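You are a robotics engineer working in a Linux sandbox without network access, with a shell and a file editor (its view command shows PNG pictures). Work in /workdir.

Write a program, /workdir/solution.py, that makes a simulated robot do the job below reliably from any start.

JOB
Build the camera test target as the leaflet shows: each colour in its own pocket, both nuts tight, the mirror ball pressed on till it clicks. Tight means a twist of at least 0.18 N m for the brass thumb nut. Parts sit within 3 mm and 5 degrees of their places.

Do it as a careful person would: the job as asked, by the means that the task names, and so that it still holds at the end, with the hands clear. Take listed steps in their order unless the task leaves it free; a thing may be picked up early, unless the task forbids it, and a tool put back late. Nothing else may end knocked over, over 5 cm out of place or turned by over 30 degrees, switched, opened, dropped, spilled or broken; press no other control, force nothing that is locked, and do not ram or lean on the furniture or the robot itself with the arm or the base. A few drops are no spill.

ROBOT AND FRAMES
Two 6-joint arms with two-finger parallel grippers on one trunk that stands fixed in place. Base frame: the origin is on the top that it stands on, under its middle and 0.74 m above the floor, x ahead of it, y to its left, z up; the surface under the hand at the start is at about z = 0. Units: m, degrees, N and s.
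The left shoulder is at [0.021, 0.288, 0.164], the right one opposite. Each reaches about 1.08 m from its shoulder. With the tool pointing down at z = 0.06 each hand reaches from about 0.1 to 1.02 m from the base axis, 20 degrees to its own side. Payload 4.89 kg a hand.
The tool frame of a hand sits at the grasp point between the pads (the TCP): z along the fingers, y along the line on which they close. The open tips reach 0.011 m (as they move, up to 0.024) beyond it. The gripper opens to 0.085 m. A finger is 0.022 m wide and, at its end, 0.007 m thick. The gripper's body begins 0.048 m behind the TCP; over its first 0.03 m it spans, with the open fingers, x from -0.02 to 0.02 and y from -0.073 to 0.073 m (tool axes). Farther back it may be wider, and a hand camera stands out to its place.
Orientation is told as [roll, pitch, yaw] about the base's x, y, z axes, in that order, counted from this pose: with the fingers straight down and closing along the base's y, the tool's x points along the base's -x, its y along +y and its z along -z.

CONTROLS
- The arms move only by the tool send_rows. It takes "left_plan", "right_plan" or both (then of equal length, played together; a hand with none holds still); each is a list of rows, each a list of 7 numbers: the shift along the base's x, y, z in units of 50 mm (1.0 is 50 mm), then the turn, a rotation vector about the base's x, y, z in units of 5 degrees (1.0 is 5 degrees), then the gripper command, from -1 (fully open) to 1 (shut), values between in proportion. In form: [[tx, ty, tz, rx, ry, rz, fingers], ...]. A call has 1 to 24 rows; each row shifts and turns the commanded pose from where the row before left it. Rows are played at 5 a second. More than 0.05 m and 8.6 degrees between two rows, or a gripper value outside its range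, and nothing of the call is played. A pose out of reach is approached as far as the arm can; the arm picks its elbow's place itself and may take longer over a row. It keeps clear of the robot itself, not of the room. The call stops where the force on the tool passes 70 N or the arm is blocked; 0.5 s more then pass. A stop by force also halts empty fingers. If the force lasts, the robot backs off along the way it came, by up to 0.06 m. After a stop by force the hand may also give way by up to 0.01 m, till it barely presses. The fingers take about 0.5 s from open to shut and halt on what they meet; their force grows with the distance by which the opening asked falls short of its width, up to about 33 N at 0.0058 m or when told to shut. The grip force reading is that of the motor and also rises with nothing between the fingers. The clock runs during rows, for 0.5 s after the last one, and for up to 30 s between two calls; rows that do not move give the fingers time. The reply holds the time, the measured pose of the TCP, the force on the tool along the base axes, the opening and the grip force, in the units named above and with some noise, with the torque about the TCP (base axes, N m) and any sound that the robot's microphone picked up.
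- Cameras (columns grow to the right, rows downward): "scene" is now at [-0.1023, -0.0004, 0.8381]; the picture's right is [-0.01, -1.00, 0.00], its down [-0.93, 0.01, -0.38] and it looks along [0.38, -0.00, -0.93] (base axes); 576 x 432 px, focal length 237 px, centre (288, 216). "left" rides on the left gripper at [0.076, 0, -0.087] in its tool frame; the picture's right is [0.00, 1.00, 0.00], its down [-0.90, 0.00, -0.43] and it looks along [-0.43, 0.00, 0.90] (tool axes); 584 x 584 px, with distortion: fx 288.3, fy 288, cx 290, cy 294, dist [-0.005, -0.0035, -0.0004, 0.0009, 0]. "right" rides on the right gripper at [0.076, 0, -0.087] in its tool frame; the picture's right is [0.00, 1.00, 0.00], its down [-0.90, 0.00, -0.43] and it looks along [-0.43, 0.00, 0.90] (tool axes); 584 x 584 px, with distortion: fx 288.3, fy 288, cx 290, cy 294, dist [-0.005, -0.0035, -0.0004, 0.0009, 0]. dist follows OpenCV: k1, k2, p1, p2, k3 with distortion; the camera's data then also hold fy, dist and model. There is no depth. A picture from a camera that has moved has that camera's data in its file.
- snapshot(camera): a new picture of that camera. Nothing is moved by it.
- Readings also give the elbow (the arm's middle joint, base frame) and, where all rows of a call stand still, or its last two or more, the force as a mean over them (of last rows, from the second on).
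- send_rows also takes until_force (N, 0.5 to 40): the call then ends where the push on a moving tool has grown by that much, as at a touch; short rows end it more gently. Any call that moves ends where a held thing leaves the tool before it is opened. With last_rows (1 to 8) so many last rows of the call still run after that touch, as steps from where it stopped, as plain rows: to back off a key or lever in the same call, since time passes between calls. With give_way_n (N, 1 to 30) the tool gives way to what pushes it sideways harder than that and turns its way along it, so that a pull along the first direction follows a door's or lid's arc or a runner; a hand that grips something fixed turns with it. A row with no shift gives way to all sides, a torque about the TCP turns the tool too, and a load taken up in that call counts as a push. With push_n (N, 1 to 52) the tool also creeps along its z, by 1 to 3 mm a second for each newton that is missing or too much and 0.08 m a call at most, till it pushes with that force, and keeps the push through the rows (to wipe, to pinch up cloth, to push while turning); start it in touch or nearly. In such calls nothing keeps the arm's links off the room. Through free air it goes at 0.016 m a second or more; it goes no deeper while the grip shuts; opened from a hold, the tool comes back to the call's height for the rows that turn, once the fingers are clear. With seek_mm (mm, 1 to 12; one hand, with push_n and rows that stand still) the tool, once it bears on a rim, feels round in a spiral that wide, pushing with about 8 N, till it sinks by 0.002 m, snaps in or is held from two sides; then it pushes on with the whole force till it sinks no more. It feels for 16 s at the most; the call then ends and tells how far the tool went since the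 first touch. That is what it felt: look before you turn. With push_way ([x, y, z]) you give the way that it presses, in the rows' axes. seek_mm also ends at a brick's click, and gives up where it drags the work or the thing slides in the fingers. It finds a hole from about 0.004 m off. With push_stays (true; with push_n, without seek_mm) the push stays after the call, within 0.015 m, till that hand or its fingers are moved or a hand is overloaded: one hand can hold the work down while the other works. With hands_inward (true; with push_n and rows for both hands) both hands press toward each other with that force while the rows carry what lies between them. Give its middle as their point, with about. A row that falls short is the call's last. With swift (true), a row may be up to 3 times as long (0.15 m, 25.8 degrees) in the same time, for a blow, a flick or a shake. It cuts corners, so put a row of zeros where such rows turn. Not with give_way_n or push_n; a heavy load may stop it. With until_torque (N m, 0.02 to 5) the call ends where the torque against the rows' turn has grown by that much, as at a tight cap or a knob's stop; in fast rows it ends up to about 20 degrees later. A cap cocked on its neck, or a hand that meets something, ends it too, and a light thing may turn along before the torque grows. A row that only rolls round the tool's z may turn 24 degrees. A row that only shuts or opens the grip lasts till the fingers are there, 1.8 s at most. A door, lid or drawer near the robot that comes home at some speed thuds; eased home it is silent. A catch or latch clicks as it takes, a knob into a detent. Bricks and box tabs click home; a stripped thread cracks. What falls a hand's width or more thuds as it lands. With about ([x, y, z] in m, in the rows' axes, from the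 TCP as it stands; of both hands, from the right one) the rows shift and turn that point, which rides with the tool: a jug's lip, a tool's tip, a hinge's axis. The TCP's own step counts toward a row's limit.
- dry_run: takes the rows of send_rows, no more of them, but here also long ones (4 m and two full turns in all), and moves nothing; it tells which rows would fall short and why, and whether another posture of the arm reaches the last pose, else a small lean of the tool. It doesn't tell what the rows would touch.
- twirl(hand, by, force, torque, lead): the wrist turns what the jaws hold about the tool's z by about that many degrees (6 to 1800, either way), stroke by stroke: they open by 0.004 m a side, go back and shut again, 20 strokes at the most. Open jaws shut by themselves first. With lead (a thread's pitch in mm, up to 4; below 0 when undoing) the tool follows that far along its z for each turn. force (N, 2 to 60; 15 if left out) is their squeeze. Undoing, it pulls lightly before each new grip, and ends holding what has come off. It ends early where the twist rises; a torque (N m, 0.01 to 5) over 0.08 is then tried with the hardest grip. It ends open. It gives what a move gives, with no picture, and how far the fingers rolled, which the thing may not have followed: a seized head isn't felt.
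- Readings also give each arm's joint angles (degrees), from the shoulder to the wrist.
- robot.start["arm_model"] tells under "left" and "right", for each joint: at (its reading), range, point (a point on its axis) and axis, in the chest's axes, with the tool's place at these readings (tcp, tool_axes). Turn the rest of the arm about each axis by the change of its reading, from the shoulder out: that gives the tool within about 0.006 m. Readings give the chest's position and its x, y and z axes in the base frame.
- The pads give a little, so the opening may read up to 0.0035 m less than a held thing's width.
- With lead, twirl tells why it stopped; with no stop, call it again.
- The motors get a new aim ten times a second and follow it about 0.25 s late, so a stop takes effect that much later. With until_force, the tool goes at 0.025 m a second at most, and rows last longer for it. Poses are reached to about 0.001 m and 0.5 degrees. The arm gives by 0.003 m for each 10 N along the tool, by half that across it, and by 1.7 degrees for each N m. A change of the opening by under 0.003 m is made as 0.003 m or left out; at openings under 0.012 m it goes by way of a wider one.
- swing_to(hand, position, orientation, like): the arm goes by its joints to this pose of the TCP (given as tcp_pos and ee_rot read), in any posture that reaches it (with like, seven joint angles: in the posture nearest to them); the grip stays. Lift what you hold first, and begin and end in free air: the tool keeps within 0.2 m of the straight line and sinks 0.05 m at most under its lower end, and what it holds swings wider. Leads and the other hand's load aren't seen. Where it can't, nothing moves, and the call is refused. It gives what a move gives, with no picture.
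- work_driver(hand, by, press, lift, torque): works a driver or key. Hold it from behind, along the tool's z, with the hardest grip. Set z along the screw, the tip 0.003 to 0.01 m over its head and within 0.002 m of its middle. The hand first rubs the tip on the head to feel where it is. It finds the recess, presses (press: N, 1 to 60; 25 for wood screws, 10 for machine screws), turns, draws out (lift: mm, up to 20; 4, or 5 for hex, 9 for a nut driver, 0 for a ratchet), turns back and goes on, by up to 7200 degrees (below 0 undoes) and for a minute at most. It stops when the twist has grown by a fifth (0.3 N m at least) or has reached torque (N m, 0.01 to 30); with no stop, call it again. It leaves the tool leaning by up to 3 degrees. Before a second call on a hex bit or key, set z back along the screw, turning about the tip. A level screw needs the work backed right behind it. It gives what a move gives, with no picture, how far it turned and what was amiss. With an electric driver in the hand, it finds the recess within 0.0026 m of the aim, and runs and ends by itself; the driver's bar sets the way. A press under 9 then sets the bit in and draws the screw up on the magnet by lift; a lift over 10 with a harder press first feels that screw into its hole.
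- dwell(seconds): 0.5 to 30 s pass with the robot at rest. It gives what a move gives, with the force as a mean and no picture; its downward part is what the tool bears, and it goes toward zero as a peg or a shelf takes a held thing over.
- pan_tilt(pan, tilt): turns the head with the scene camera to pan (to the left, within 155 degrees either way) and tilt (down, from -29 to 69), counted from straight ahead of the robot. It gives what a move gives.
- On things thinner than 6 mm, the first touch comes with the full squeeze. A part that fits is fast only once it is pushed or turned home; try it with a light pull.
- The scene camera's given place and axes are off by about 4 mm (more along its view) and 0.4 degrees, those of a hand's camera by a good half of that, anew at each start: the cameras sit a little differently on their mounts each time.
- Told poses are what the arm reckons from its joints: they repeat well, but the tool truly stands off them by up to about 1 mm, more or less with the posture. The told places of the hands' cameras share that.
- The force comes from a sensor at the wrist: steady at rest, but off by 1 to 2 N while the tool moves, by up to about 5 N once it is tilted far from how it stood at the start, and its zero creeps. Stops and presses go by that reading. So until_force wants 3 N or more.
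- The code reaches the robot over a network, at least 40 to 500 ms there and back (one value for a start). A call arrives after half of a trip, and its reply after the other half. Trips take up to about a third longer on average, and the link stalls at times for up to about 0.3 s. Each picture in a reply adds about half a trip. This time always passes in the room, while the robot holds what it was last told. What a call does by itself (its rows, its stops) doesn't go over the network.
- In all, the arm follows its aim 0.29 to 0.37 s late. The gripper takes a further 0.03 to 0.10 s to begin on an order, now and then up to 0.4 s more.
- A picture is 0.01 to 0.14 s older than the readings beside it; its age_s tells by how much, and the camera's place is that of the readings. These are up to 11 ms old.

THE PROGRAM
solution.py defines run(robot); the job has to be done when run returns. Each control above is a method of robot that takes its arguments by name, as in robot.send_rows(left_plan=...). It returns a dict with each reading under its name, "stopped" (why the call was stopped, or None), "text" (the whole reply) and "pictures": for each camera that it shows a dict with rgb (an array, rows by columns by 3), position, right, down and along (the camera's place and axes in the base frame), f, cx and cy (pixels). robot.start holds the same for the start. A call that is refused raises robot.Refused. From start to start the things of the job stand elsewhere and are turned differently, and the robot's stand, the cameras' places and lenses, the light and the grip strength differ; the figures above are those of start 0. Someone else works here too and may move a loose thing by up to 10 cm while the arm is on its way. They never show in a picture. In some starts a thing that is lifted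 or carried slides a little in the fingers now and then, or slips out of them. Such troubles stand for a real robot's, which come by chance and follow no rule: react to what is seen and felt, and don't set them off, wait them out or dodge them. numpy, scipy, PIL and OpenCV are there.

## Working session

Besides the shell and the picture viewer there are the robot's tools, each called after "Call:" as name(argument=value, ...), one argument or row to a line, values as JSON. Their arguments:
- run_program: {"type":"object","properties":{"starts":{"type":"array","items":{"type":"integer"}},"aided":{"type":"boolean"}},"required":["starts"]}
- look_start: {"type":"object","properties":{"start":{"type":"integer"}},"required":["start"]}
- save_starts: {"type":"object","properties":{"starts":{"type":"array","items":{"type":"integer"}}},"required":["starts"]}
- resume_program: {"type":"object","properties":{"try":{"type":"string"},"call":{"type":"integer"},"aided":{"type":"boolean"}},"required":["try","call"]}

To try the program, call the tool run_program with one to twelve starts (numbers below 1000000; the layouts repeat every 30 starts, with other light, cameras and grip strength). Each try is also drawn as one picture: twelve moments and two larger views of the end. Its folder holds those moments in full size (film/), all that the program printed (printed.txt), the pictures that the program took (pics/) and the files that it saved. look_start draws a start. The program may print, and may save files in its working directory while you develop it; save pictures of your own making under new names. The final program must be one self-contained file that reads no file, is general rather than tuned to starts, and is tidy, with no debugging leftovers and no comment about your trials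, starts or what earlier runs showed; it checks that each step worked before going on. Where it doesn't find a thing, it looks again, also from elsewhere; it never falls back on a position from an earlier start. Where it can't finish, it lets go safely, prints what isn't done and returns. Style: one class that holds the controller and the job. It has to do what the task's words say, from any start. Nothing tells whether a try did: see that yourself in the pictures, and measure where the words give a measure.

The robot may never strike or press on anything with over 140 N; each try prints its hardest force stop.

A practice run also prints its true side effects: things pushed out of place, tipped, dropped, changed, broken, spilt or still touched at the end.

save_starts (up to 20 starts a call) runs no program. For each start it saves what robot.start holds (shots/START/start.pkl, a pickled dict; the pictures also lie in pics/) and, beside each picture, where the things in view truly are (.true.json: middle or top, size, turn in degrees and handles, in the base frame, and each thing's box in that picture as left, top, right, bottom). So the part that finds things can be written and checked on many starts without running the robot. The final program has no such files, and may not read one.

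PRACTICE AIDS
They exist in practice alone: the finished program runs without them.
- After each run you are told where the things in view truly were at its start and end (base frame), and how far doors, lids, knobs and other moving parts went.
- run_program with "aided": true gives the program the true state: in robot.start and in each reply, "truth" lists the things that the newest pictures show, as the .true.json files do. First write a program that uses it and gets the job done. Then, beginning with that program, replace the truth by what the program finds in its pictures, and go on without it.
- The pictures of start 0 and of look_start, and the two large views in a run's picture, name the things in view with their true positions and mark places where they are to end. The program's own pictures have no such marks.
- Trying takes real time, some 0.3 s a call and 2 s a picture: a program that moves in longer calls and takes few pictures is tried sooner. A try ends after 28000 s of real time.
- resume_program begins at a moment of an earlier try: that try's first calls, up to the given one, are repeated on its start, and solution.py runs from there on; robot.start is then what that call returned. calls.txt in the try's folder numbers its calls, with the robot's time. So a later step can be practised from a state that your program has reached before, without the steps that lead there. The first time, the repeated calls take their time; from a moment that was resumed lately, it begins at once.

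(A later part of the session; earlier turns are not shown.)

```bash
cd /workdir; cat src/p4_job.py
```

```text
    # ---------------------------------------------------------------- handling

    def grips(self, hand, name, place, lean, opening):
        """The grips with this lean that take the part at this place, cheapest first.

        Where the part lies on its side or the fingers have met something, cramped grips are offered too:
        shallow ones with the jaws barely open and, for the ball, ones that aren't square to its stem.
        """
        kind, (low, high) = kind_of(name), YAW_RANGE[hand]
        part = PARTS[kind]
        square, period = closing_yaw(kind, place)
        yaws = wrap(square) + period * np.arange(-4, 5) if period else np.arange(low, high, 15)
        snags = [snag for snag in self.snags if apart(snag.place, place) < 0.02]
        styles = [(opening, np.inf, 0)]
        if snags or toppled(place):
            skews = (0, 28, -28) if kind == "ball" and period else (0,)
            styles += [(part.width + 0.007, SHALLOW, skew) for skew in skews]
        cloud, ranked = self.obstacles(but=name), []
        for yaw, (gap, deepest, skew) in itertools.product(yaws, styles):
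            pose = grip_pose(kind, place, yaw + skew, lean, deepest)
            strain, risk = self.strain(hand, pose), self.rear_risk(pose, gap)
            hold = carried(inverse(tool_frame(pose)) @ place, (0, 0, part.hold))
            if (not low <= pose[5] <= high or max(strain, risk) > 25
                    or (toppled(place) and hold[2] > fingertip_reach(part.width) + 0.0005)):
                continue
            crowding = max(self.crowding(pose, width, cloud) for width in (gap, part.width))
            alike = [other for other in self.tried if np.abs((pose - other) / [0.02, 0.02, 0.02, 90, 90, 20]).max() < 1]
            repeats = len(alike) + sum(abs(other[4] - lean) < 4 for other in alike)
            snagged = sum(snag.gap <= gap and abs(wrap(pose[5] - snag.yaw, 180)) < 18
                          and fingertip_level(pose, part.width) < snag.level for snag in snags)
            cost = (5 * crowding + risk * (1 + risk / 4) + 0.3 * strain + abs(pose[5] + 10 * SIDE[hand]) / 25
                    + 7 * repeats + 100 * snagged + 25 * (deepest == SHALLOW) + abs(skew))
            ranked.append(SimpleNamespace(pose=pose, gap=gap, deepest=deepest, skew=skew, cost=cost))
        return sorted(ranked, key=lambda grip: grip.cost)

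    def seat_grips(self, hand, name, lean):
        """The grips that seat a part which the hand holds upright at this lean; none if that is too steep."""
        part = PARTS[kind_of(name)]
        if not min(part.leans) - 8 < lean < max(part.leans) + 8:
            return []
        return self.grips(hand, name, self.seat(name), lean, part.release)

    def first_in_reach(self, hand, grips):
        lifted = raised(self.aim[hand], 0.05)
        poses = (grip.pose for grip in grips[:8])
        return next((pose for pose in poses if self.reachable(hand, lifted, raised(pose, 0.1), pose)), None)

    def plan_grip(self, hand, name, place):
        """The grip in which to take the part: one that suits its seat too, or else one in which to shift it."""
        part, plans, puts = PARTS[kind_of(name)], [], {}
        for lean in np.linspace(*LEAN_RANGE, 12) if toppled(place) else part.leans:
            for take in self.grips(hand, name, place, lean, part.approach)[:4]:
                upright = round(upright_lean(inverse(tool_frame(take.pose)) @ place)) if toppled(place) else lean
                if upright not in puts:
                    puts[upright] = self.seat_grips(hand, name, upright)
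                if puts[upright]:
                    rank = np.abs(np.subtract(part.leans, upright)).argmin()
                    plans.append((take.cost + 2 * rank + puts[upright][0].cost, [take], puts[upright]))
                steepness = abs(upright - np.clip(upright, *LEAN_RANGE))
                detour = 60 + min(steepness, 20) + steepness / 2 + laying(kind_of(name), upright)[1]
                plans.append((take.cost + detour, [take]))
        for _, *stages in sorted(plans, key=lambda plan: plan[0])[:40]:
            if all(self.first_in_reach(hand, grips) is not None for grips in stages):
                return stages[0][0]
        raise RuntimeError("it is out of reach")

    def close_look(self, hand, name, place, hover):
        """Pictures from near by that, with the one from the hover, show the part from different sides."""
        kind = kind_of(name)
        point = carried(place, (0, 0, PARTS[kind].face or 0.025))
        eye = carried(tool_frame(hover), self.mount[hand][:3, 3])
        slant, count = (45, 2) if kind == "ball" else (25, 1 + toppled(place))
        return self.look_round(hand, point, slant, count, [eye], 0.24 if kind == "mask" else 0.205)

    def pick(self, hand, name):
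        """Takes the part up; False, with the jaws still round it, if it is fast where it is."""
        kind = kind_of(name)
        part = PARTS[kind]
        self.work_with(hand)
        place = planned = self.places[name]
        plan = self.plan_grip(hand, name, place)
        self.tried.append(plan.pose)
        lean, yaw = plan.pose[4:]
        rise = 0.048 if kind == "ball" else 0.035
        views = self.close_look(hand, name, place, raised(plan.pose, rise))
        place = self.locate(views, kind, place)
        if self.rating(views, kind, place) < 0.9 * part.plain:
            raise RuntimeError("it isn't where it was")
        self.travel(hand, raised(grip_pose(kind, place, yaw, lean), rise), opening=plan.gap)
        self.unloaded = self.load(hand)
        views.append(self.look(hand))
        place = self.locate(views, kind, place)
        if (self.rating(views[-1:], kind, place) < 0.6 * part.plain or self.misfit(name, views, place) > 1
                or angle_between(place[:3, 2], planned[:3, 2]) > 25):
            raise RuntimeError("it isn't where it was")
        square, period = closing_yaw(kind, place)
        yaw += wrap(square + plan.skew - yaw, period) if period else 0
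        grip = grip_pose(kind, place, yaw, lean, plan.deepest)
        self.move(hand, raised(grip, rise - 0.008))
        self.move(hand, grip, until_force=5)
        if self.measured(hand)[2] > grip[2] + 0.004:
            level = fingertip_level(self.measured(hand), plan.gap)
            self.snags.append(SimpleNamespace(place=place, gap=plan.gap, yaw=yaw, level=level))
            raise RuntimeError("the fingers met something")
        if self.reading["stopped"]:
            self.move(hand, raised(self.aim[hand], 0.002))
        self.move(hand, opening=0)
        self.held = SimpleNamespace(name=name, kind=kind, source=place, pose=self.measured(hand),
                                    place=self.centred(kind, inverse(tool_frame(self.measured(hand))) @ place))
        del self.places[name]
        self.check_hold(hand)
        if self.is_fast(hand):
            return False
        self.move(hand, raised(self.aim[hand], 0.011), step=0.008)
        self.check_hold(hand)
        if not toppled(place):
            self.tried.pop()
        return True

    def is_fast(self, hand):
        """Tries the gripped part with a light pull, and eases off again if it doesn't come up."""
        start = self.aim[hand]
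        self.move(hand, raised(start, 0.004), rest=1)
        if self.load(hand) - self.unloaded < 5.5:
            return False
        self.move(hand, start)
        return True

    @staticmethod
    def centred(kind, held):
        """The part's place in the tool frame once the jaws have centred it and, but for the ball, squared it up."""
        hold = (0, 0, PARTS[kind].hold)
        squared = frame(carried(held, hold) * [1, 0, 1], (0, np.arctan2(held[0, 2], held[2, 2]), 0))
        roll = -np.arcsin(held[1, 2]) if kind == "ball" else 0
        return squared @ frame(turn=(roll, 0, 0)) @ frame(np.negative(hold))

    def check_hold(self, hand):
        if abs(self.gap(hand) - PARTS[self.held.kind].width) > 0.004:
            raise RuntimeError("it isn't in the fingers")

    def carry(self, hand, goal):
        """Brings the held part to the goal, no higher than it needs to clear what lies on the way."""
        cloud = self.obstacles()
        start, way = self.aim[hand][:2], goal[:2] - self.aim[hand][:2]
        along = np.clip((cloud[:, :2] - start) @ way / (way @ way + 1e-9), 0, 1)
        near = np.linalg.norm(cloud[:, :2] - start - along[:, None] * way, axis=1) < PARTS[self.held.kind].radius + 0.06
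        hanging = max(pose[2] - carried(tool_frame(pose) @ self.held.place, PARTS[self.held.kind].body)[:, 2].min()
                      for pose in (self.aim[hand], (self.aim[hand] + goal) / 2, goal))
        self.travel(hand, goal, level=cloud[near, 2].max(initial=0.03) + 0.012 + hanging)
        self.check_hold(hand)

    def follow_held(self, view):
        """Sees how the part now lies between the fingers, and strikes it out of the picture.

        One picture tells little about distance, so the part is taken to have sunk or shifted, but not both.
        """
        held, part = self.held, PARTS[self.held.kind]
        pivot = view.tool @ held.place @ frame((0, 0, part.hold))
        shape, close = held.kind, SimpleNamespace(**vars(view))
        if held.kind == "block":
            shape, close.free = "held block", np.ones_like(view.free)
        roll, pitch = {"nut": (0.005, 0.02), "ball": (0.1, 0.1)}.get(held.kind, (0.005, 0.03))
        sink_doubt, shift_doubt = (0.15, 0.04) if held.kind == "nut" else (0.04, 0.15)
        swings = corners([np.arange(-2, 3) * 0.18] * 2 + [[0]]) if held.kind == "ball" else [(0, 0, 0)]
        guesses = [(frame(), (0.0005, 0.0006, 0.0005, roll / 4, pitch / 4, 0.003), (2.5, 1.5, 1.5), 0)]
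        guesses += [(frame((0, 0, z), swing), (0.0003, 0.0006, 0.002, roll, pitch, 0.005), (6, 4, 2.5, 1.5), sink_doubt)
                    for z in (0, -0.005) for swing in swings]
        guesses += [(frame((x, 0, 0)), (0.003, 0.0006, 0.0003, roll, pitch, 0.005), (8, 5, 3, 2, 1.5), shift_doubt)
                    for x in (0, 0.003, -0.003, 0.007, -0.007)]
        places = [self.fit([close], shape, pivot @ slide @ frame((0, 0, -part.hold)), spread, reaches, pivot)
                  for slide, spread, reaches, _ in guesses]
        ratings = [self.rating([close], shape, place) - guess[-1] for place, guess in zip(places, guesses)]
        if max(ratings) < 0.15:
            raise RuntimeError("it lies askew in the fingers")
        place = places[np.argmax(ratings)]
        held.place = inverse(view.tool) @ place
        self.strike_out(view, carried(place, part.body), 4)

    def seat_pose(self, name, near):
        """The hand's pose, nearest to `near`, that brings the held part onto its seat."""
        seat = facing(self.seat(name), near[5], PARTS[kind_of(name)].period)
        return pose_of(seat @ inverse(self.held.place), near)

    def line_up(self, hand, name):
        """Carries the held part over its seat and looks at both; returns the pose that seats it."""
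        part = PARTS[self.held.kind]
        for _ in range(3):
            grips = self.seat_grips(hand, name, upright_lean(self.held.place))
            near = self.first_in_reach(hand, grips)
            if near is None:
                raise RuntimeError("its seat is out of reach" if grips else "it has to be set upright first")
            goal = self.seat_pose(name, near)
            self.carry(hand, raised(goal, part.lead + 0.018))
            view = self.look(hand)
            self.follow_held(view)
            spread = (0.0005, 0.0005, 0.0002, 0.0005, 0.0005, 0.001)
            place = self.fit([view], "base", self.base, spread, (3, 2, 1.5, 1.5))
            rating, share = self.agreement(view, "base", place)
            if share < 0.04 or rating > 0.5:
                self.base = place
                return self.seat_pose(name, goal)
            self.search_base(hand)
        raise RuntimeError("the base isn't plain to see")

    def above_seat(self, hand, name):
        return (tool_frame(self.measured(hand)) @ self.held.place)[2, 3] - SEATS[name][2]

    def put(self, hand, name):
        """Lowers the held part into its seat, feeling for the way in if it lands on the rim."""
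        part = PARTS[self.held.kind]
        self.clicked = False
        for attempt, nudge in enumerate(NUDGES if name == "ball" else NUDGES[:1] * 4):
            goal = self.line_up(hand, name) + [*nudge, 0, 0, 0, 0]
            self.move(hand, raised(goal, part.lead + 0.005), rest=2)
            self.move(hand, raised(goal, part.lead + 0.004), rest=1)
            self.unloaded = self.load(hand)
            self.move(hand, raised(goal, -0.004), until_force=5)
            if self.is_home(hand, name):
                return
            if name in STUDS or (attempt and name != "ball"):
                self.press(hand, rest=3, push_n=9, seek_mm=4)
                if self.is_home(hand, name):
                    return
            self.move(hand, raised(self.aim[hand], 0.015))
        raise RuntimeError("it doesn't go into its seat")

    def press(self, hand, *goals, **options):
        """Moves while pressing down, then eases off."""
        self.move(hand, *goals, push_way=[0, 0, -1], **options)
        self.move(hand, raised(self.aim[hand], GIVE * (self.unloaded - self.load(hand))))
        self.aim[hand] = self.measured(hand)

    def is_home(self, hand, name):
        """Whether the held part has sunk in; a nut is turned to catch its thread, the ball pressed till it clicks."""
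        self.check_hold(hand)
        sunk = -0.004 < self.above_seat(hand, name) < PARTS[self.held.kind].play
        if name in STUDS:
            tool = tool_frame(self.aim[hand])
            axis = frame((tool @ self.held.place)[:3, 3])
            turned = axis @ frame(turn=(0, 0, -0.45)) @ inverse(axis) @ tool
            self.press(hand, pose_of(turned, self.aim[hand]), turn=3, push_n=6)
            return self.is_fast(hand)
        if name != "ball":
            return sunk
        for force in (18, 28):
            if sunk and not self.clicked:
                self.move(hand, raised(self.aim[hand], -0.014), until_force=force)
        return self.clicked

    def release(self, hand):
        self.move(hand, opening=PARTS[self.held.kind].release)
        self.held = None
        self.move(hand, raised(self.aim[hand], 0.05))

    def spare_places(self, name):
        """Where the part may be set down: on the floor of the trays, clear of the other parts; the mask at home."""
        if name == "mask":
            return [self.homes[name]]
        spots = [home for other, home in self.homes.items() if kind_of(other) in ("block", "nut")]
        if "mask" in self.seated:
            spots += [self.homes["mask"] @ frame((x, 0, 0.004 - self.homes["mask"][2, 3])) for x in (-0.025, 0.025)]
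        return [spot for spot in spots if all(apart(spot, other) > 0.045 for other in self.known_places().values())]

    def set_down(self, hand):
        """Sets the held part down upright or, if the hand can't lean so far, in the next best way that it can lie."""
        held, part = self.held, PARTS[self.held.kind]
        lean, rest = laying(held.kind, upright_lean(held.place))
        choices = []
        for spot in self.spare_places(held.name):
            for grip in self.grips(hand, held.name, levelled(spot), lean, part.release):
                points = carried(tool_frame(grip.pose) @ held.place, np.vstack([(0, 0, part.hold), part.body]))
                grip.pose[:3] += spot[:3, 3] - [*points[0, :2], points[:, 2].min()]
                grip.cost += 20 * np.linalg.norm(grip.pose[:2] - self.aim[hand][:2]) + self.chance.uniform(0, 3)
                if rest:
                    next_grip = np.r_[grip.pose[:4], sum(LEAN_RANGE) - lean, grip.pose[5]]
                    grip.cost += 0.3 * self.strain(hand, next_grip) + self.rear_risk(next_grip, part.approach)
                choices.append(grip)
        goal = self.first_in_reach(hand, sorted(choices, key=lambda grip: grip.cost))
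        goal = held.pose if goal is None else goal
        self.carry(hand, raised(goal, 0.02))
        self.move(hand, raised(goal, -0.012), until_force=4)

    def let_go(self, hand):
        """Frees the hand and lifts it clear."""
        if self.held is not None and self.gap(hand) > 0.006:
            try:
                self.set_down(hand)
            except RuntimeError as trouble:
                print(f"{self.held.name}: {trouble}")
                if self.gap(hand) > 0.006:
                    self.move(hand, raised(self.aim[hand], -self.aim[hand][2]), until_force=4)
        self.held = None
        self.move(hand, opening=max(self.opening[hand], min(self.gap(hand) + 0.012, OPEN), 0.04))
        self.move(hand, raised(self.aim[hand], np.clip(0.13 - self.aim[hand][2], 0, 0.1)))

    def sits(self, name, views):
        """Whether the pictures show the part on its seat."""
        kind = kind_of(name)
        shape = "sunk block" if kind == "block" else kind
        seat = self.seat(name)
        place = self.locate(views, shape, seat)
        off = inverse(seat) @ place
        least = max(0.42, self.rating(views, "pocket", seat)) if kind == "block" else PARTS[kind].plain
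        if (self.rating(views, shape, place) < least or self.off_colour(name, views, place) > 1
                or np.linalg.norm(off[:3, 3]) > 0.003 or tilt(off) > (2 if kind == "mask" else 7)):
            return False
        if name == "mask":
            self.mask_on_base = inverse(self.base) @ place
        return True

    def proves_to_sit(self, hand, name, views):
        """Whether these pictures show the part on its seat or, if they leave a doubt, three more from close by do."""
        middle, distance = middle_of(kind_of(name), self.seat(name)), 0.25 if name == "mask" else 0.21
        return self.sits(name, views) or self.sits(name, self.look_round(hand, middle, 30, 3, distance=distance))

    def confirm(self, hand, name):
        self.seated.add(name)
        if name == "mask":
            self.mask_on_base = frame(SEATS[name])
        if not self.proves_to_sit(hand, name, self.look_at_base(hand, both_sides=True, toward=SEATS[name])):
            raise RuntimeError("it doesn't sit right")

    def clear_pocket(self, hand, name):
        """Takes another block that lies in this one's pocket back to the tray."""
        for other in POCKETS:
            if other != name and other in self.places and apart(self.places[other], self.seat(name)) < 0.03:
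                self.pick(hand, other)
                self.let_go(hand)

    def install(self, name):
        """Takes the part from wherever it lies to its seat, and sees that it sits."""
        usual = "right" if name in POCKETS else "left"
        y, crossed = 0.25 * SIDE[usual], False
        for _ in range(15):
            hand = usual
            try:
                if name not in self.places:
                    self.search(usual, name, y)
                y = self.places[name][1, 3]
                hand = usual if (SIDE[usual] * y > -0.2) != crossed else OTHER[usual]
                self.clear_pocket(hand, name)
                if self.pick(hand, name):
                    self.put(hand, name)
                elif name in STUDS:
                    self.note_level(name, self.held.source)
                self.release(hand)
                y = self.base[1, 3]
                return self.confirm(hand, name)
            except RuntimeError as trouble:
                print(f"{name}: {trouble}")
                carrying = self.held is not None
                self.let_go(self.working)
                y = self.aim[hand][1] if carrying else y
                crossed = "reach" in str(trouble) and not crossed
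                self.seated.discard(name)
                self.places.pop(name, None)
                if name in STUDS:
                    self.turns[name] = 0
                if name == "mask":
                    self.mask_on_base = None
        raise RuntimeError(f"the {name} isn't in its place")

    # ---------------------------------------------------------------- screwing

    def note_level(self, name, place):
        self.turns[name] = np.clip((SEATS[name][2] - place[2, 3]) / PITCH, 0, MOST_TURNS)

    def over_nut(self, hand, name):
        """Brings the hand down round the nut; returns the yaws between which it is free to turn there."""
        self.look_at_base(hand)
        cloud, (low, high) = self.obstacles(but=name), YAW_RANGE[hand]
        spans = []
        for sweep in (165, 120, 75):
            for start in np.arange(high - 10, low + sweep, -15):
                poses = [grip_pose("nut", self.seat(name), yaw, 0) for yaw in np.linspace(start, start - sweep, 8)]
                risk = max(self.rear_risk(pose, 0.034) + 3 * self.crowding(pose, 0.034, cloud) for pose in poses)
                spans.append((risk + abs(start - sweep / 2) / 30 - sweep / 20, poses))
        for _, poses in sorted(spans, key=lambda span: span[0]):
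            if self.reachable(hand, raised(self.aim[hand], 0.05), raised(poses[0], 0.05), *poses):
                self.travel(hand, raised(poses[0], 0.03), level=0.1, opening=0.036)
                self.move(hand, poses[0], until_force=5)
                if self.measured(hand)[2] > poses[0][2] + 0.004:
                    raise RuntimeError("the fingers met something")
                return poses[0][5], poses[-1][5]
        raise RuntimeError("it is out of reach")

    def regrip_nut(self, hand, name, yaw, opening):
        """Takes the nut anew at this yaw; returns what the wrist reads as no twist."""
        if self.opening[hand] < 0.03:
            self.move(hand, opening=0.034)
        self.move(hand, grip_pose("nut", self.seat(name), yaw, 0), turn=22)
        no_twist = self.reading[hand + "_torque"][2]
        self.move(hand, opening=opening)
        if abs(self.gap(hand) - PARTS["nut"].width) > 0.004 or self.reading[hand + "_gripper_force"] < 10:
            raise RuntimeError("it isn't between the fingers")
        return no_twist

    def turn_nut(self, hand, name, by, **options):
        """Turns the gripped nut clockwise, following its thread; returns why the hand stopped short, or None."""
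        yaw = self.aim[hand][5]
        stopped = self.move(hand, self.aim[hand] - [0, 0, PITCH * by / 360, 0, 0, by], **options)
        self.turns[name] += (yaw - self.aim[hand][5]) / 360
        return stopped

    def spin(self, hand, name, first, last):
        """Spins the nut down till it nearly bears on the mask."""
        for _ in range(30):
            if self.turns[name] < FREE_TURNS - 0.1:
                self.regrip_nut(hand, name, first, 0.022)
                self.turn_nut(hand, name, min(first - last, 360 * (FREE_TURNS - self.turns[name])), turn=22)

    def twist(self, hand, name, first, last, torque):
        """Turns the nut in small steps, two strokes at most; whether it came to hold this twist or slip the pads."""
        for _ in range(2):
            no_twist, twists, stopped = self.regrip_nut(hand, name, first, 0), [0.0], None
            while self.aim[hand][5] > last + 3 and not stopped:
                stopped = self.turn_nut(hand, name, 15 if max(twists[-3:]) < 0.06 else 7, rest=1)
                twists.append(self.reading[hand + "_torque"][2] - no_twist)
                if min(twists[-2:]) > torque or twists[-1] > torque + 0.1:
                    return True
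            if sorted(twists)[-2:][0] > TIGHT:
                return True
        return False

    def on_stud(self, hand, name):
        """Whether the nut is to be seen on its stud; notes at what level."""
        self.look_at_base(hand)
        middle = middle_of("nut", self.seat(name))
        views = self.look_round(hand, middle, 30, 3)
        place = self.resting_place(views, "nut", middle, 0)
        found = self.misfit(name, views, place) < 1 and apart(place, self.seat(name)) < 0.004 and not toppled(place)
        self.note_level(name, place if found else frame(SEATS[name]))
        return found

    def work_nut(self, name, torque):
        """Sets the nut on, spins it down and twists it, as far as it needs; whether it then holds this torque."""
        if name not in self.seated:
            self.install(name)
        hand = "left"
        try:
            span = self.over_nut(hand, name)
            self.spin(hand, name, *span)
            holds = torque == 0 or self.twist(hand, name, *span, torque)
            self.move(hand, opening=0.036)
            self.move(hand, raised(self.aim[hand], 0.04))
        except RuntimeError as trouble:
            print(f"{name}: {trouble}")
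            self.let_go(hand)
            if not self.on_stud(hand, name):
                self.seated.discard(name)
            return False
        return holds

    def screw_nuts(self):
        """Brings both nuts down and tightens them by turns, so that the mask stays level."""
        for torque in TWISTS:
            waiting = list(STUDS)
            for _ in range(10):
                waiting = [name for name in waiting if not self.work_nut(name, torque)]
            if waiting:
                raise RuntimeError(f"the {waiting[0]} isn't tight")

    # ---------------------------------------------------------------- the job

    def get_ready(self):
        for hand in SIDE:
            self.move(hand, raised(self.aim[hand], max(0.38 - self.aim[hand][2], 0)))
            self.park(hand)
        for hand, kinds in (("left", ("mask", "nut", "ball")), ("right", ("block",))):
            self.calibrate(hand)
            views, area = next(self.surveys(hand, 0.25 * SIDE[hand]))
            for kind in kinds:
                self.note_parts(views, area, kind)

    def fill_pockets(self):
        for _ in range(3):
            for name in POCKETS:
                if name not in self.seated:
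                    self.install(name)
            views = self.look_at_base("right", both_sides=True)
            self.seated = {name for name in POCKETS if self.proves_to_sit("right", name, views)}
            grey, white = (self.top_colour(views, "block", self.seat(name)).sum()
                           for name in ("grey block", "white block"))
            if grey > 1.3 * white:
                self.seated -= {"grey block", "white block"}
            if len(self.seated) == len(POCKETS):
                return
        raise RuntimeError("not every block sits in its pocket")

    def build(self):
        steps = [("the pockets filled", self.fill_pockets), ("the mask laid on", lambda: self.install("mask")),
                 ("both nuts tight", self.screw_nuts), ("the mirror ball pressed on", lambda: self.install("ball"))]
        try:
            self.get_ready()
            while steps:
                steps[0][1]()
                steps.pop(0)
        except (RuntimeError, self.robot.Refused) as trouble:
            print(f"Stopped: {trouble}. Not done: {', '.join(label for label, _ in steps)}.")
            if self.working:
                self.let_go(self.working)
        else:
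            print("The camera test target is built.")
        if self.working:
            self.park(self.working)


def run(robot):
    TargetBuilder(robot).build()
```

```bash
cd /workdir; cat src/p0b_parts.py src/p3_find.py
```

```text
# outline: edges that are searched for, those at the height `face` first; period: turn after which it looks the same;
# feet: heights at which it may stand; plain: the least rating of a real one; body: points all over it;
# middle: its centre's height; radius: its reach round its axis; rights: the tilt from which it drops back upright;
# rests, props: tilts in which it can lie on the flat, or leaning on something;
# width, approach, release: openings; hold: where the tool's axis crosses its own; floor: the fingertips' height
# over its foot; leans: the tool's leans about the closing line, best first;
# lead: how far above its seat it first meets the base; play: how far above its seat it counts as home.
PARTS = {
    "base": SimpleNamespace(face=0, period=360, yaw_step=2, feet=(0,), plain=0.55),
    "pocket": SimpleNamespace(outline=rectangle((0, 0, 0.007), 0.038, 0.038, 0.004)),
    "block": SimpleNamespace(
        outline=rectangle((0, 0, 0.018), 0.0355, 0.0355, 0.004),
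        face=0.018, period=90, yaw_step=6, feet=(0.003, 0.010, 0.017, 0.027), plain=0.5,
        body=lattice(0.036, 0.036, (0, 0.009, 0.018), 0.008),
        middle=0.009, radius=0.026, rights=30, rests=(90,), props=(30,),
        width=0.036, approach=0.050, release=0.043, hold=0.015, floor=0.009, leans=(0, 10, 20, 28, 35, -15, -28, 42),
        lead=0.007, play=0.002),
    "mask": SimpleNamespace(
        outline=mask_outline(), face=0.004, period=180, yaw_step=2, feet=(0.002, 0.013, 0.026, 0.036), plain=0.55,
        body=np.vstack([lattice(0.232, 0.112, (0, 0.004), 0.014), lattice(0.046, 0.012, (0.012, 0.02), 0.007)]),
        middle=0.002, radius=0.13, rights=30, rests=(), props=(10,),
        width=0.012, approach=0.030, release=0.026, hold=0.013, floor=0.007, leans=(0, 10, -10, 20, -20, 30, -30),
        lead=0.013, play=0.003),
    "nut": SimpleNamespace(
        outline=np.vstack([circle((0, 0, 0.016), NUT_RADIUS, 32), circle((0, 0, 0.016), 0.0032, 12)]),
        face=0.016, period=0, yaw_step=1, feet=(-0.002, 0.004, 0.010, 0.017, 0.024, 0.032, 0.038), plain=0.34,
        body=rings((0, 0.007), (0.006, 0.0128), (0.016, 0.0128), (0.016, 0.005)),
        middle=0.010, radius=0.013, rights=20, rests=(47, 90, 180), props=(),
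        width=0.025, approach=0.040, release=0.034, hold=0.011, floor=0.004, leans=(25, 30, 35, 15, 0, -15, -28, 42),
        lead=0.003, play=0.0015),
    "ball": SimpleNamespace(
        outline=circle((0, 0, BALL_HEIGHT), BALL_RADIUS, 48),
        face=0, period=0, yaw_step=1, feet=np.arange(-0.028, 0.03, 0.008), plain=0.27,
        body=rings((0, 0.011), (0.012, 0.011), (0.026, 0.012), (0.034, 0.0183), (0.042, 0.02), (0.05, 0.0183),
                   (0.056, 0.012)),
        middle=BALL_HEIGHT, radius=0.02, rights=7, rests=(78, 112, 180), props=(50, 145),
        width=0.039, approach=0.060, release=0.055, hold=BALL_HEIGHT, floor=0.026, leans=(-10, -16, 0, -22, -28, -34),
        lead=0.009, play=0.005),
}


def kind_of(name):
    return name.split()[-1]


def middle_of(kind, place):
    return carried(place, (0, 0, PARTS[kind].middle))


def facing(place, yaw, period):
    """The same place, told with the one of its like sides in front that is nearest to `yaw`."""
    turn = yaw - heading(place)
    return place @ frame(turn=(0, 0, np.radians(turn - wrap(turn, period) if period else turn)))


def levelled(place):
    return frame(place[:3, 3], (0, 0, np.radians(heading(place))))


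def toppled(place):
    return tilt(place) > 25


def closing_yaw(kind, place):
    """A yaw at which the jaws meet the part square, and the turn after which they do so again (0: any)."""
    if toppled(place) and tilt(place) < 160 and kind != "mask":
        if kind == "block":
            side = place[:3, np.abs(place[2, :2]).argmin()]
            return np.degrees(np.arctan2(-side[0], side[1])), 180
        return np.degrees(np.arctan2(place[1, 2], place[0, 2])), 180
    return heading(place), PARTS[kind].period


def upright_lean(held):
    """The lean in which the hand holds the part upright that has this place in the tool frame."""
    return wrap(180 - np.degrees(np.arctan2(held[0, 2], held[2, 2])))


def laying(kind, upright):
    """For a part that the hand holds upright at this lean: the lean in which to set it down, and its tilt then."""
    part = PARTS[kind]
    ways = [(wrap(upright + sign * rest), rest) for rest in (0, *part.rests) for sign in (1, -1)]
    lean, rest = min(ways, key=lambda way: max(abs(way[0] - np.clip(way[0], *LEAN_RANGE)), part.rights))
    return np.clip(lean, *LEAN_RANGE), rest


def pose_of(tool, near):
    """The hand's pose for a tool frame, its angles unwound to lie nearest to those of the pose `near`."""
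    angles = Rotation.from_matrix(tool[:3, :3] @ FINGERS_DOWN).as_euler("xyz", degrees=True)
    return np.r_[tool[:3, 3], near[3:] + wrap(angles - near[3:])]


def angle_between(first, second):
    return np.degrees(np.arctan2(np.linalg.norm(np.cross(first, second)), np.dot(first, second)))


def fingertip_reach(opening):
    return np.interp(opening, [0.03, 0.05, 0.07, OPEN], [0.024, 0.0214, 0.0165, 0.011])


def grip_depth(room, lean):
    """How far the fingertips may pass a point that has so much room under it."""
    return (room - 0.009 * abs(np.sin(np.radians(lean)))) / np.cos(np.radians(lean))


def grip_pose(kind, place, yaw, lean, deepest=np.inf):
    """The hand's pose, with this yaw and lean, whose jaws lie round the part at this place."""
    part = PARTS[kind]
    hold, tool = carried(place, (0, 0, part.hold)), tool_frame([0, 0, 0, 0, lean, yaw])
    depth = grip_depth(part.hold - part.floor, lean)
    if toppled(place):
        upright = min(abs(upright_lean(inverse(tool) @ place)), 45)
        depth = min(max(grip_depth(part.hold - part.floor, upright), 0.004),
                    grip_depth(hold[2] - carried(place, part.body)[:, 2].min() - 0.0022, lean))
    return np.r_[hold + (min(depth, deepest) - fingertip_reach(part.width)) * tool[:3, 2], 0, lean, yaw]


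def fingertip_level(pose, opening):
    return carried(tool_frame(pose), corners(gripper_boxes(opening)[0]))[:, 2].min()


    # ---------------------------------------------------------------- finding

    def look_at(self, hand, point, choices, distance):
        """A picture of the point, with the first of the hand's orientations that is safe and in reach."""
        self.work_with(hand)
        opening, cloud = self.opening[hand], self.obstacles()
        hull = np.vstack([corners(box) for box in gripper_boxes(opening)])

        def risk(pose):
            lowness = 1000 * max(0.05 - carried(tool_frame(pose), hull)[:, 2].min(), 0)
            danger = (self.rear_risk(pose, opening) + lowness) / 5 + self.crowding(raised(pose, -0.005), opening, cloud)
            return round(danger + self.strain(hand, pose) / 20) if danger < 4 else np.inf

        poses = [self.view_pose(hand, point, angles, distance) for angles in choices]
        wrists = np.array([carried(tool_frame(pose), WRIST) for pose in poses])
        risks = np.array([risk(pose) for pose in poses], float)
        for _ in range(30):
            best = risks.argmin()
            if risks[best] == np.inf:
                break
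            try:
                self.travel(hand, poses[best])
                return self.look(hand)
            except RuntimeError as trouble:
                if "reach" not in str(trouble):
                    raise
            risks += 0.6 * (np.linalg.norm(wrists - wrists[best], axis=1) < 0.06)
            risks[best] = np.inf
        raise RuntimeError("no place to look from is in reach")

    def look_down(self, hand, point, yaw, distance=0.22):
        choices = [(0, lean, turn) for lean in (0, 10, 20, 30) for turn in (yaw, 0, -45 * SIDE[hand], -90 * SIDE[hand])]
        return self.look_at(hand, point, choices, distance)

    def look_aslant(self, hand, point, slant, eyes, distance=0.21):
        """A picture along a line about `slant` degrees from the plumb line, and from the lines to the other eyes."""
        others = self.obstacles() - point
        others = others[(others[:, 2] > 0) & (np.linalg.norm(others[:, :2], axis=1) > 0.027)]

        def cost(angles):
            pose = self.view_pose(hand, point, angles, distance)
            ray = tool_frame(pose)[:3, :3] @ CLEAR_RAY
            alike = sum(max(1.2 * slant - angle_between(ray, point - eye), 0) for eye in eyes)
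            hidden = 2000 * max(0.018 - np.linalg.norm(np.cross(others, ray), axis=1).min(initial=1), 0)
            return (abs(angle_between(ray, (0, 0, -1)) - slant) + alike + hidden + self.strain(hand, pose)
                    + abs(angles[2] - self.aim[hand][5]) / 20 + self.chance.uniform(0, 3))

        low, high = YAW_RANGE[hand]
        choices = itertools.product(range(-45, 46, 15), range(-30, 46, 15), range(low + 25, high - 20, 30))
        return self.look_at(hand, point, sorted(choices, key=cost)[:150], distance)

    def look_round(self, hand, point, slant, count, eyes=(), distance=0.21):
        views = []
        for _ in range(count):
            views.append(self.look_aslant(hand, point, slant, [*eyes, *(view.told[:3, 3] for view in views)], distance))
        return views

    def surveys(self, hand, y):
        """Pairs of pictures from high up, each with the area that it covers: first near y, then farther off."""
        side = SIDE[hand]
        others = sorted((0.21 * side, 0, -0.18 * side), key=lambda other: abs(other - y))
        for count, middle in enumerate([side * np.clip(side * y, -0.1, 0.21), *others]):
            x, height = (0.32, 0.32) if count % 2 == 0 else (0.29, 0.29)
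            views = []
            for across in sorted((middle - 0.09, middle + 0.09), key=lambda value: abs(value - self.aim[hand][1])):
                self.travel(hand, np.array([x + 0.04 * (side * across > 0.25) * (count % 2), across, height, 0, 0, 0]))
                views.append(self.look(hand))
            yield views, (0.07, self.rear + 0.08 + 0.025 * count, middle - 0.33, middle + 0.33)

    def set_base(self, place):
        self.base = levelled(place)
        self.base[2, 3] = 0
        self.rear = max(self.rear, carried(place, corners([(-0.118, 0.118), (-0.09, 0.09), (0,)]))[:, 0].max() + 0.025)

    def search_base(self, hand):
        for views, area in self.surveys(hand, 0.08 * SIDE[hand]):
            for shown in (views, views[1:]):
                places = [self.fit(shown, "base", place, (0.005, 0.005, 0.004, 0.002, 0.002, 0.03))
                          for place in self.candidates(shown, "base", area, 3)]
                ratings = [self.rating(shown, "base", place) for place in places]
                if max(ratings, default=0) > PARTS["base"].plain:
                    return self.set_base(places[np.argmax(ratings)])
        raise RuntimeError("the base isn't to be seen")

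    def calibrate(self, hand):
        """Finds how the camera really sits on the hand, from five pictures of the base."""
        for attempt in range(3):
            if self.base is None or attempt:
                self.search_base(hand)
            middle = carried(self.base, (0, 0, PLATE_TOP))
            views = [self.look_at(hand, middle, [np.multiply(angles, share) for share in (1, 0.7, 0.4)], distance)
                     for angles, distance in (((0, 0, 0), 0.22), ((0, 0, 70), 0.24), ((25, 0, 0), 0.24),
                                              ((-25, 0, 0), 0.24), ((0, 0, -70), 0.20))]
            place = self.fit(views, "base", self.base, (0.005, 0.005, 0, 0, 0, 0.02), (10, 8, 5, 3, 2, 1.5, 1.5),
                             calibrate=True)
            if min(self.rating([view], "base", place) for view in views) > 0.6:
                labels = carried(place, corners([(-0.0815, -0.0425, 0.0425, 0.0815), (0.0435, 0.0825), (PLATE_TOP,)]))
                whites = [self.colour_at(view, labels) for view in views]
                self.white[hand] = np.median([white for white in whites if white is not None], 0)
                self.calibrated.add(hand)
                return self.set_base(place)
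            self.correction[hand] = np.eye(4)
        raise RuntimeError("the pictures of the base don't agree")

    def base_in(self, views):
        """Follows the base in these pictures; False if it isn't near where it was."""
        place = self.fit(views, "base", self.base, (0.003, 0.003, 0.0003, 0.001, 0.001, 0.02), (6, 4, 2.5, 1.5, 1.5))
        found = min(self.rating([view], "base", place) for view in views) > PARTS["base"].plain
        if found:
            self.set_base(place)
        return found

    def look_at_base(self, hand, both_sides=False, toward=(0, 0)):
        """Pictures of the base, aimed half way from its middle toward the given point of it."""
        for _ in range(3):
            middle = carried(self.base, (toward[0] / 2, toward[1] / 2, PLATE_TOP))
            if both_sides:
                views = [self.look_at(hand, middle, [(roll, 0, 0), (roll / 2, 0, 0), (0, 0, 3 * roll)], 0.22)
                         for roll in (-22, 22)]
            else:
                views = [self.look_down(hand, middle, np.clip(self.aim[hand][5], -70, 70))]
            if self.base_in(views):
                return views
            self.search_base(hand)
        raise RuntimeError("the base isn't plain to see")

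    def locate(self, views, shape, place):
        """The part's place near this one: level, unless the pictures plainly show it cocked or upside down."""
        part, reaches = PARTS[kind_of(shape)], (6, 4, 2.5, 1.5)
        cock = 0.005 / part.radius
        if tilt(place) > 5:
            pivot = frame(middle_of(kind_of(shape), place))
            return self.fit(views, shape, place, (0.003, 0.003, 0.002, cock / 4, cock / 4, 0.08), reaches, pivot)
        places = [self.fit(views, shape, levelled(place), (0.003, 0.003, 0.002, cock / 20, cock / 20, 0.08), reaches)]
        if shape == "nut":
            flipped = places[0] @ frame((0, 0, 2 * part.middle), (np.pi, 0, 0))
            places.append(self.fit(views, shape, flipped, (0.003, 0.003, 0.004, cock / 20, cock / 20, 0.08), reaches))
            return max(places, key=lambda other: self.rating(views, shape, other))
        for x, y in ((cock, 0), (-cock, 0), (0, cock), (0, -cock)):
            guess = levelled(place) @ frame((0, 0, 0.003), (x, y, 0))
            places.append(self.fit(views, shape, guess, (0.004, 0.004, 0.004, cock, cock, 0.08), reaches))
        return max(places, key=lambda other: self.rating(views, shape, other) * (1 if other is places[0] else 0.8))

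    def top_colour(self, views, kind, place):
        """The colour of the part's top, from the view with the least glare."""
        part = PARTS[kind]
        ring = carried(place, circle((0, 0, part.face), 0.008 if kind == "nut" else 0.011, 12)[:, :3])
        if toppled(place):
            ring = circle(middle_of(kind, place), 0.006, 12)[:, :3]
        colours = [colour / self.white[view.hand] for view in views
                   for colour in [self.colour_at(view, ring)] if colour is not None]
        return min(colours, key=np.sum, default=np.zeros(3))

    def off_colour(self, name, views, place):
        """How far the colour here is from the named part's, allowing for sheen and shade; under 1 it may be that."""
        kind = kind_of(name)
        if kind not in ("block", "nut"):
            return 0.0
        colour = self.top_colour(views, kind, place) + 0.001
        if kind == "nut":
            return 0.0 if colour[0] > 1.5 * colour[2] else 2.0
        sheens = np.arange(0, 0.35, 0.05)
        models = np.add(COLOURS[name], sheens[:, None])
        shades = colour.sum() / models.sum(1)
        distances = np.linalg.norm(np.sqrt(colour / shades[:, None]) - np.sqrt(models), axis=1)
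        return (distances / 0.35 + 1.2 * sheens + 0.4 * np.log(shades) ** 2).min()

    def misfit(self, name, views, place):
        """How little the thing at this place looks like the named part; under 1 it may be that part."""
        kind = kind_of(name)
        doubts = (1 - self.rating(views, kind, place)) / (1 - PARTS[kind].plain), self.off_colour(name, views, place)
        return max(doubts) if max(doubts) > 1 else 0.3 * doubts[0] + 0.7 * doubts[1]

    def is_free(self, kind, place):
        """Whether a loose part can lie there: not inside the base, nor where one of its kind is built in."""
        x, y, z = carried(inverse(self.base), place[:3, 3])
        if kind != "ball" and abs(x) < 0.105 and abs(y) < 0.08 and z < 0.005:
            return False
        return all(apart(place, self.seat(name)) > 0.012 for name in self.seated if kind_of(name) == kind)

    def sightings(self, views, area, kind):
        """The free places in the area at which the pictures show the most of an upright part of this kind."""
        places = [self.fit(views, kind, place, (0.004, 0.004, 0.004, 0.01, 0.01, 0.1))
                  for place in self.candidates(views, kind, area, 4 if kind == "mask" else 20)]
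        distinct = []
        for place in sorted(places, key=lambda place: -self.rating(views, kind, place)):
            if self.is_free(kind, place) and all(apart(place, other) > 0.02 for other in distinct):
                distinct.append(place)
        return distinct

    def note_parts(self, views, area, kind):
        """Notes where the loose parts of one kind stand in these pictures."""
        names = [name for name in SEATS if kind_of(name) == kind and name not in self.seated]
        distinct = self.sightings(views, area, kind)
        misfits = np.minimum([[self.misfit(name, views, place) for place in distinct] for name in names], 1)
        stayed = [[name in self.places and apart(place, self.places[name]) < 0.01 for place in distinct]
                  for name in names]
        for row, column in zip(*linear_sum_assignment((misfits - 0.2 * np.array(stayed)).reshape(len(names), -1))):
            name, place = names[row], distinct[column]
            in_all = all(self.agreement(view, kind, place)[1] > 0.8 for view in views)
            if misfits[row, column] < 1 and (in_all or name not in self.places):
                self.places[name] = place
                self.homes.setdefault(name, place)

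    def colour_spots(self, views, area, name):
        """The points in the area at which the pictures agree best on a small patch of the part's colour."""
        xs, ys = np.arange(*area[:2], 0.002), np.arange(*area[2:], 0.002)
        levels = np.arange(0.008, 0.05, 0.005)
        wanted, scores = np.array(COLOURS[name]), []
        for level in levels:
            points = np.dstack([*np.meshgrid(xs, ys), np.full((len(ys), len(xs)), level)])
            alike, count = 1, 0
            for view in views:
                pixels = self.project(view, self.camera(view), points)
                colour = self.sample(view.image, pixels) / self.white[view.hand] + 0.01
                hue = np.linalg.norm(colour / colour.sum(2, keepdims=True) - wanted / wanted.sum(), axis=2) / 0.1
                brightness = np.log(colour.sum(2) / wanted.sum()) / (0.5 if kind_of(name) == "block" else 1.5)
                shown = self.sample(view.free, pixels, cv2.INTER_NEAREST) > 0
                alike, count = np.minimum(alike, np.where(shown, np.exp(-hue ** 2 - brightness ** 2), 1)), count + shown
            alike = alike * count / len(views)
            scores.append(cv2.GaussianBlur(alike, (0, 0), 4) - cv2.GaussianBlur(alike, (0, 0), 12))
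        score, spots = np.max(scores, 0) * np.where(xs < self.rear + 0.02, 1, 0.3), []
        while len(spots) < 8 and score.max() > 0.06:
            row, column = np.unravel_index(score.argmax(), score.shape)
            spots.append(np.array([xs[column], ys[row], levels[np.argmax(scores, 0)[row, column]]]))
            cv2.circle(score, (int(column), int(row)), 12, 0, -1)
        return spots

    def resting_place(self, views, kind, middle, yaw):
        """Of all the ways in which a part can rest with its middle near this point, the one that the pictures show."""
        part = PARTS[kind]
        turns = [(yaw + turn, 0, 0) for turn in (range(0, 90, 18) if kind == "block" else [0])]
        turns += [(azimuth, rest, (yaw - azimuth) * (kind == "mask")) for rest in part.rests + part.props
                  for azimuth in (range(0, 360, 24) if rest < 180 else [0])]
        places = []
        for turn in turns:
            turned = frame(middle, Rotation.from_euler("ZYZ", turn, degrees=True).as_rotvec())
            cock = 0.15 if turn[1] % 180 else 0.01
            pivot = frame(middle, (0, 0, np.radians(turn[0])))
            places.append(self.fit(views, kind, turned @ frame((0, 0, -part.middle)),
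                                   (0.004, 0.004, 0.005, cock / 3, cock, 0.2), (8, 5, 3, 2, 1.5), pivot))
        sunk = [carried(place, part.body)[:, 2].min() < -0.006 for place in places]
        ratings = [self.rating(views, kind, place) + 0.04 * (tilt(place) < 2) for place in places]
        return places[np.argmax(np.subtract(ratings, sunk))]

    def suspects(self, views, area, name):
        """The places in the area at which the part may rest, likeliest first."""
        kind = kind_of(name)
        others = [middle_of(kind_of(other), place) for other, place in self.known_places().items()]

        def is_new(point):
            return all(np.linalg.norm(point - other) > 0.015 for other in others)

        sighted = sorted(self.sightings(views, area, kind), key=lambda place: self.misfit(name, views, place))
        guesses = [(middle_of(kind, place), heading(place)) for place in sighted if is_new(middle_of(kind, place))][:3]
        if name in COLOURS:
            guesses += [(spot, 0) for spot in self.colour_spots(views, area, name) if is_new(spot)][:4]
        places = [self.resting_place(views, kind, *guess) for guess in guesses]
        return sorted((place for place in places if is_new(middle_of(kind, place))),
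                      key=lambda place: self.misfit(name, views, place))

    def examine(self, hand, name, spot):
        """Looks at the spot from three sides, and notes the part's place if it rests near there."""
        try:
            views = self.look_round(hand, spot, 35, 3, distance=0.25 if name == "mask" else 0.21)
        except RuntimeError as trouble:
            print(f"{name}: {trouble}")
            return
        for place in self.suspects(views, np.repeat(spot[:2], 2) + [-0.03, 0.03, -0.03, 0.03], name)[:1]:
            if self.misfit(name, views, place) < 1 and self.rating(views, kind_of(name), place) > 0.34:
                self.places[name] = place
                self.homes.setdefault(name, place)
                if abs(place[1, 3]) < 0.17:
                    self.rear = max(self.rear, carried(place, PARTS[kind_of(name)].body)[:, 0].max())

    def search(self, hand, name, y):
        """Finds a part that has been dropped or moved, in whatever way it now rests."""
        kind, tried = kind_of(name), []
        self.look_at_base(hand)
        for views, area in self.surveys(hand, y):
            self.base_in(views)
            self.note_parts(views, area, kind)
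            self.places.pop(name, None)
            for place in self.suspects(views, area, name)[:2]:
                spot = middle_of(kind, place)
                if all(np.linalg.norm(spot - other) > 0.01 for other in tried):
                    tried.append(spot)
                    self.examine(hand if SIDE[hand] * spot[1] > -0.2 else OTHER[hand], name, spot)
                    if name in self.places:
                        return
        raise RuntimeError("it isn't to be seen within reach")
```

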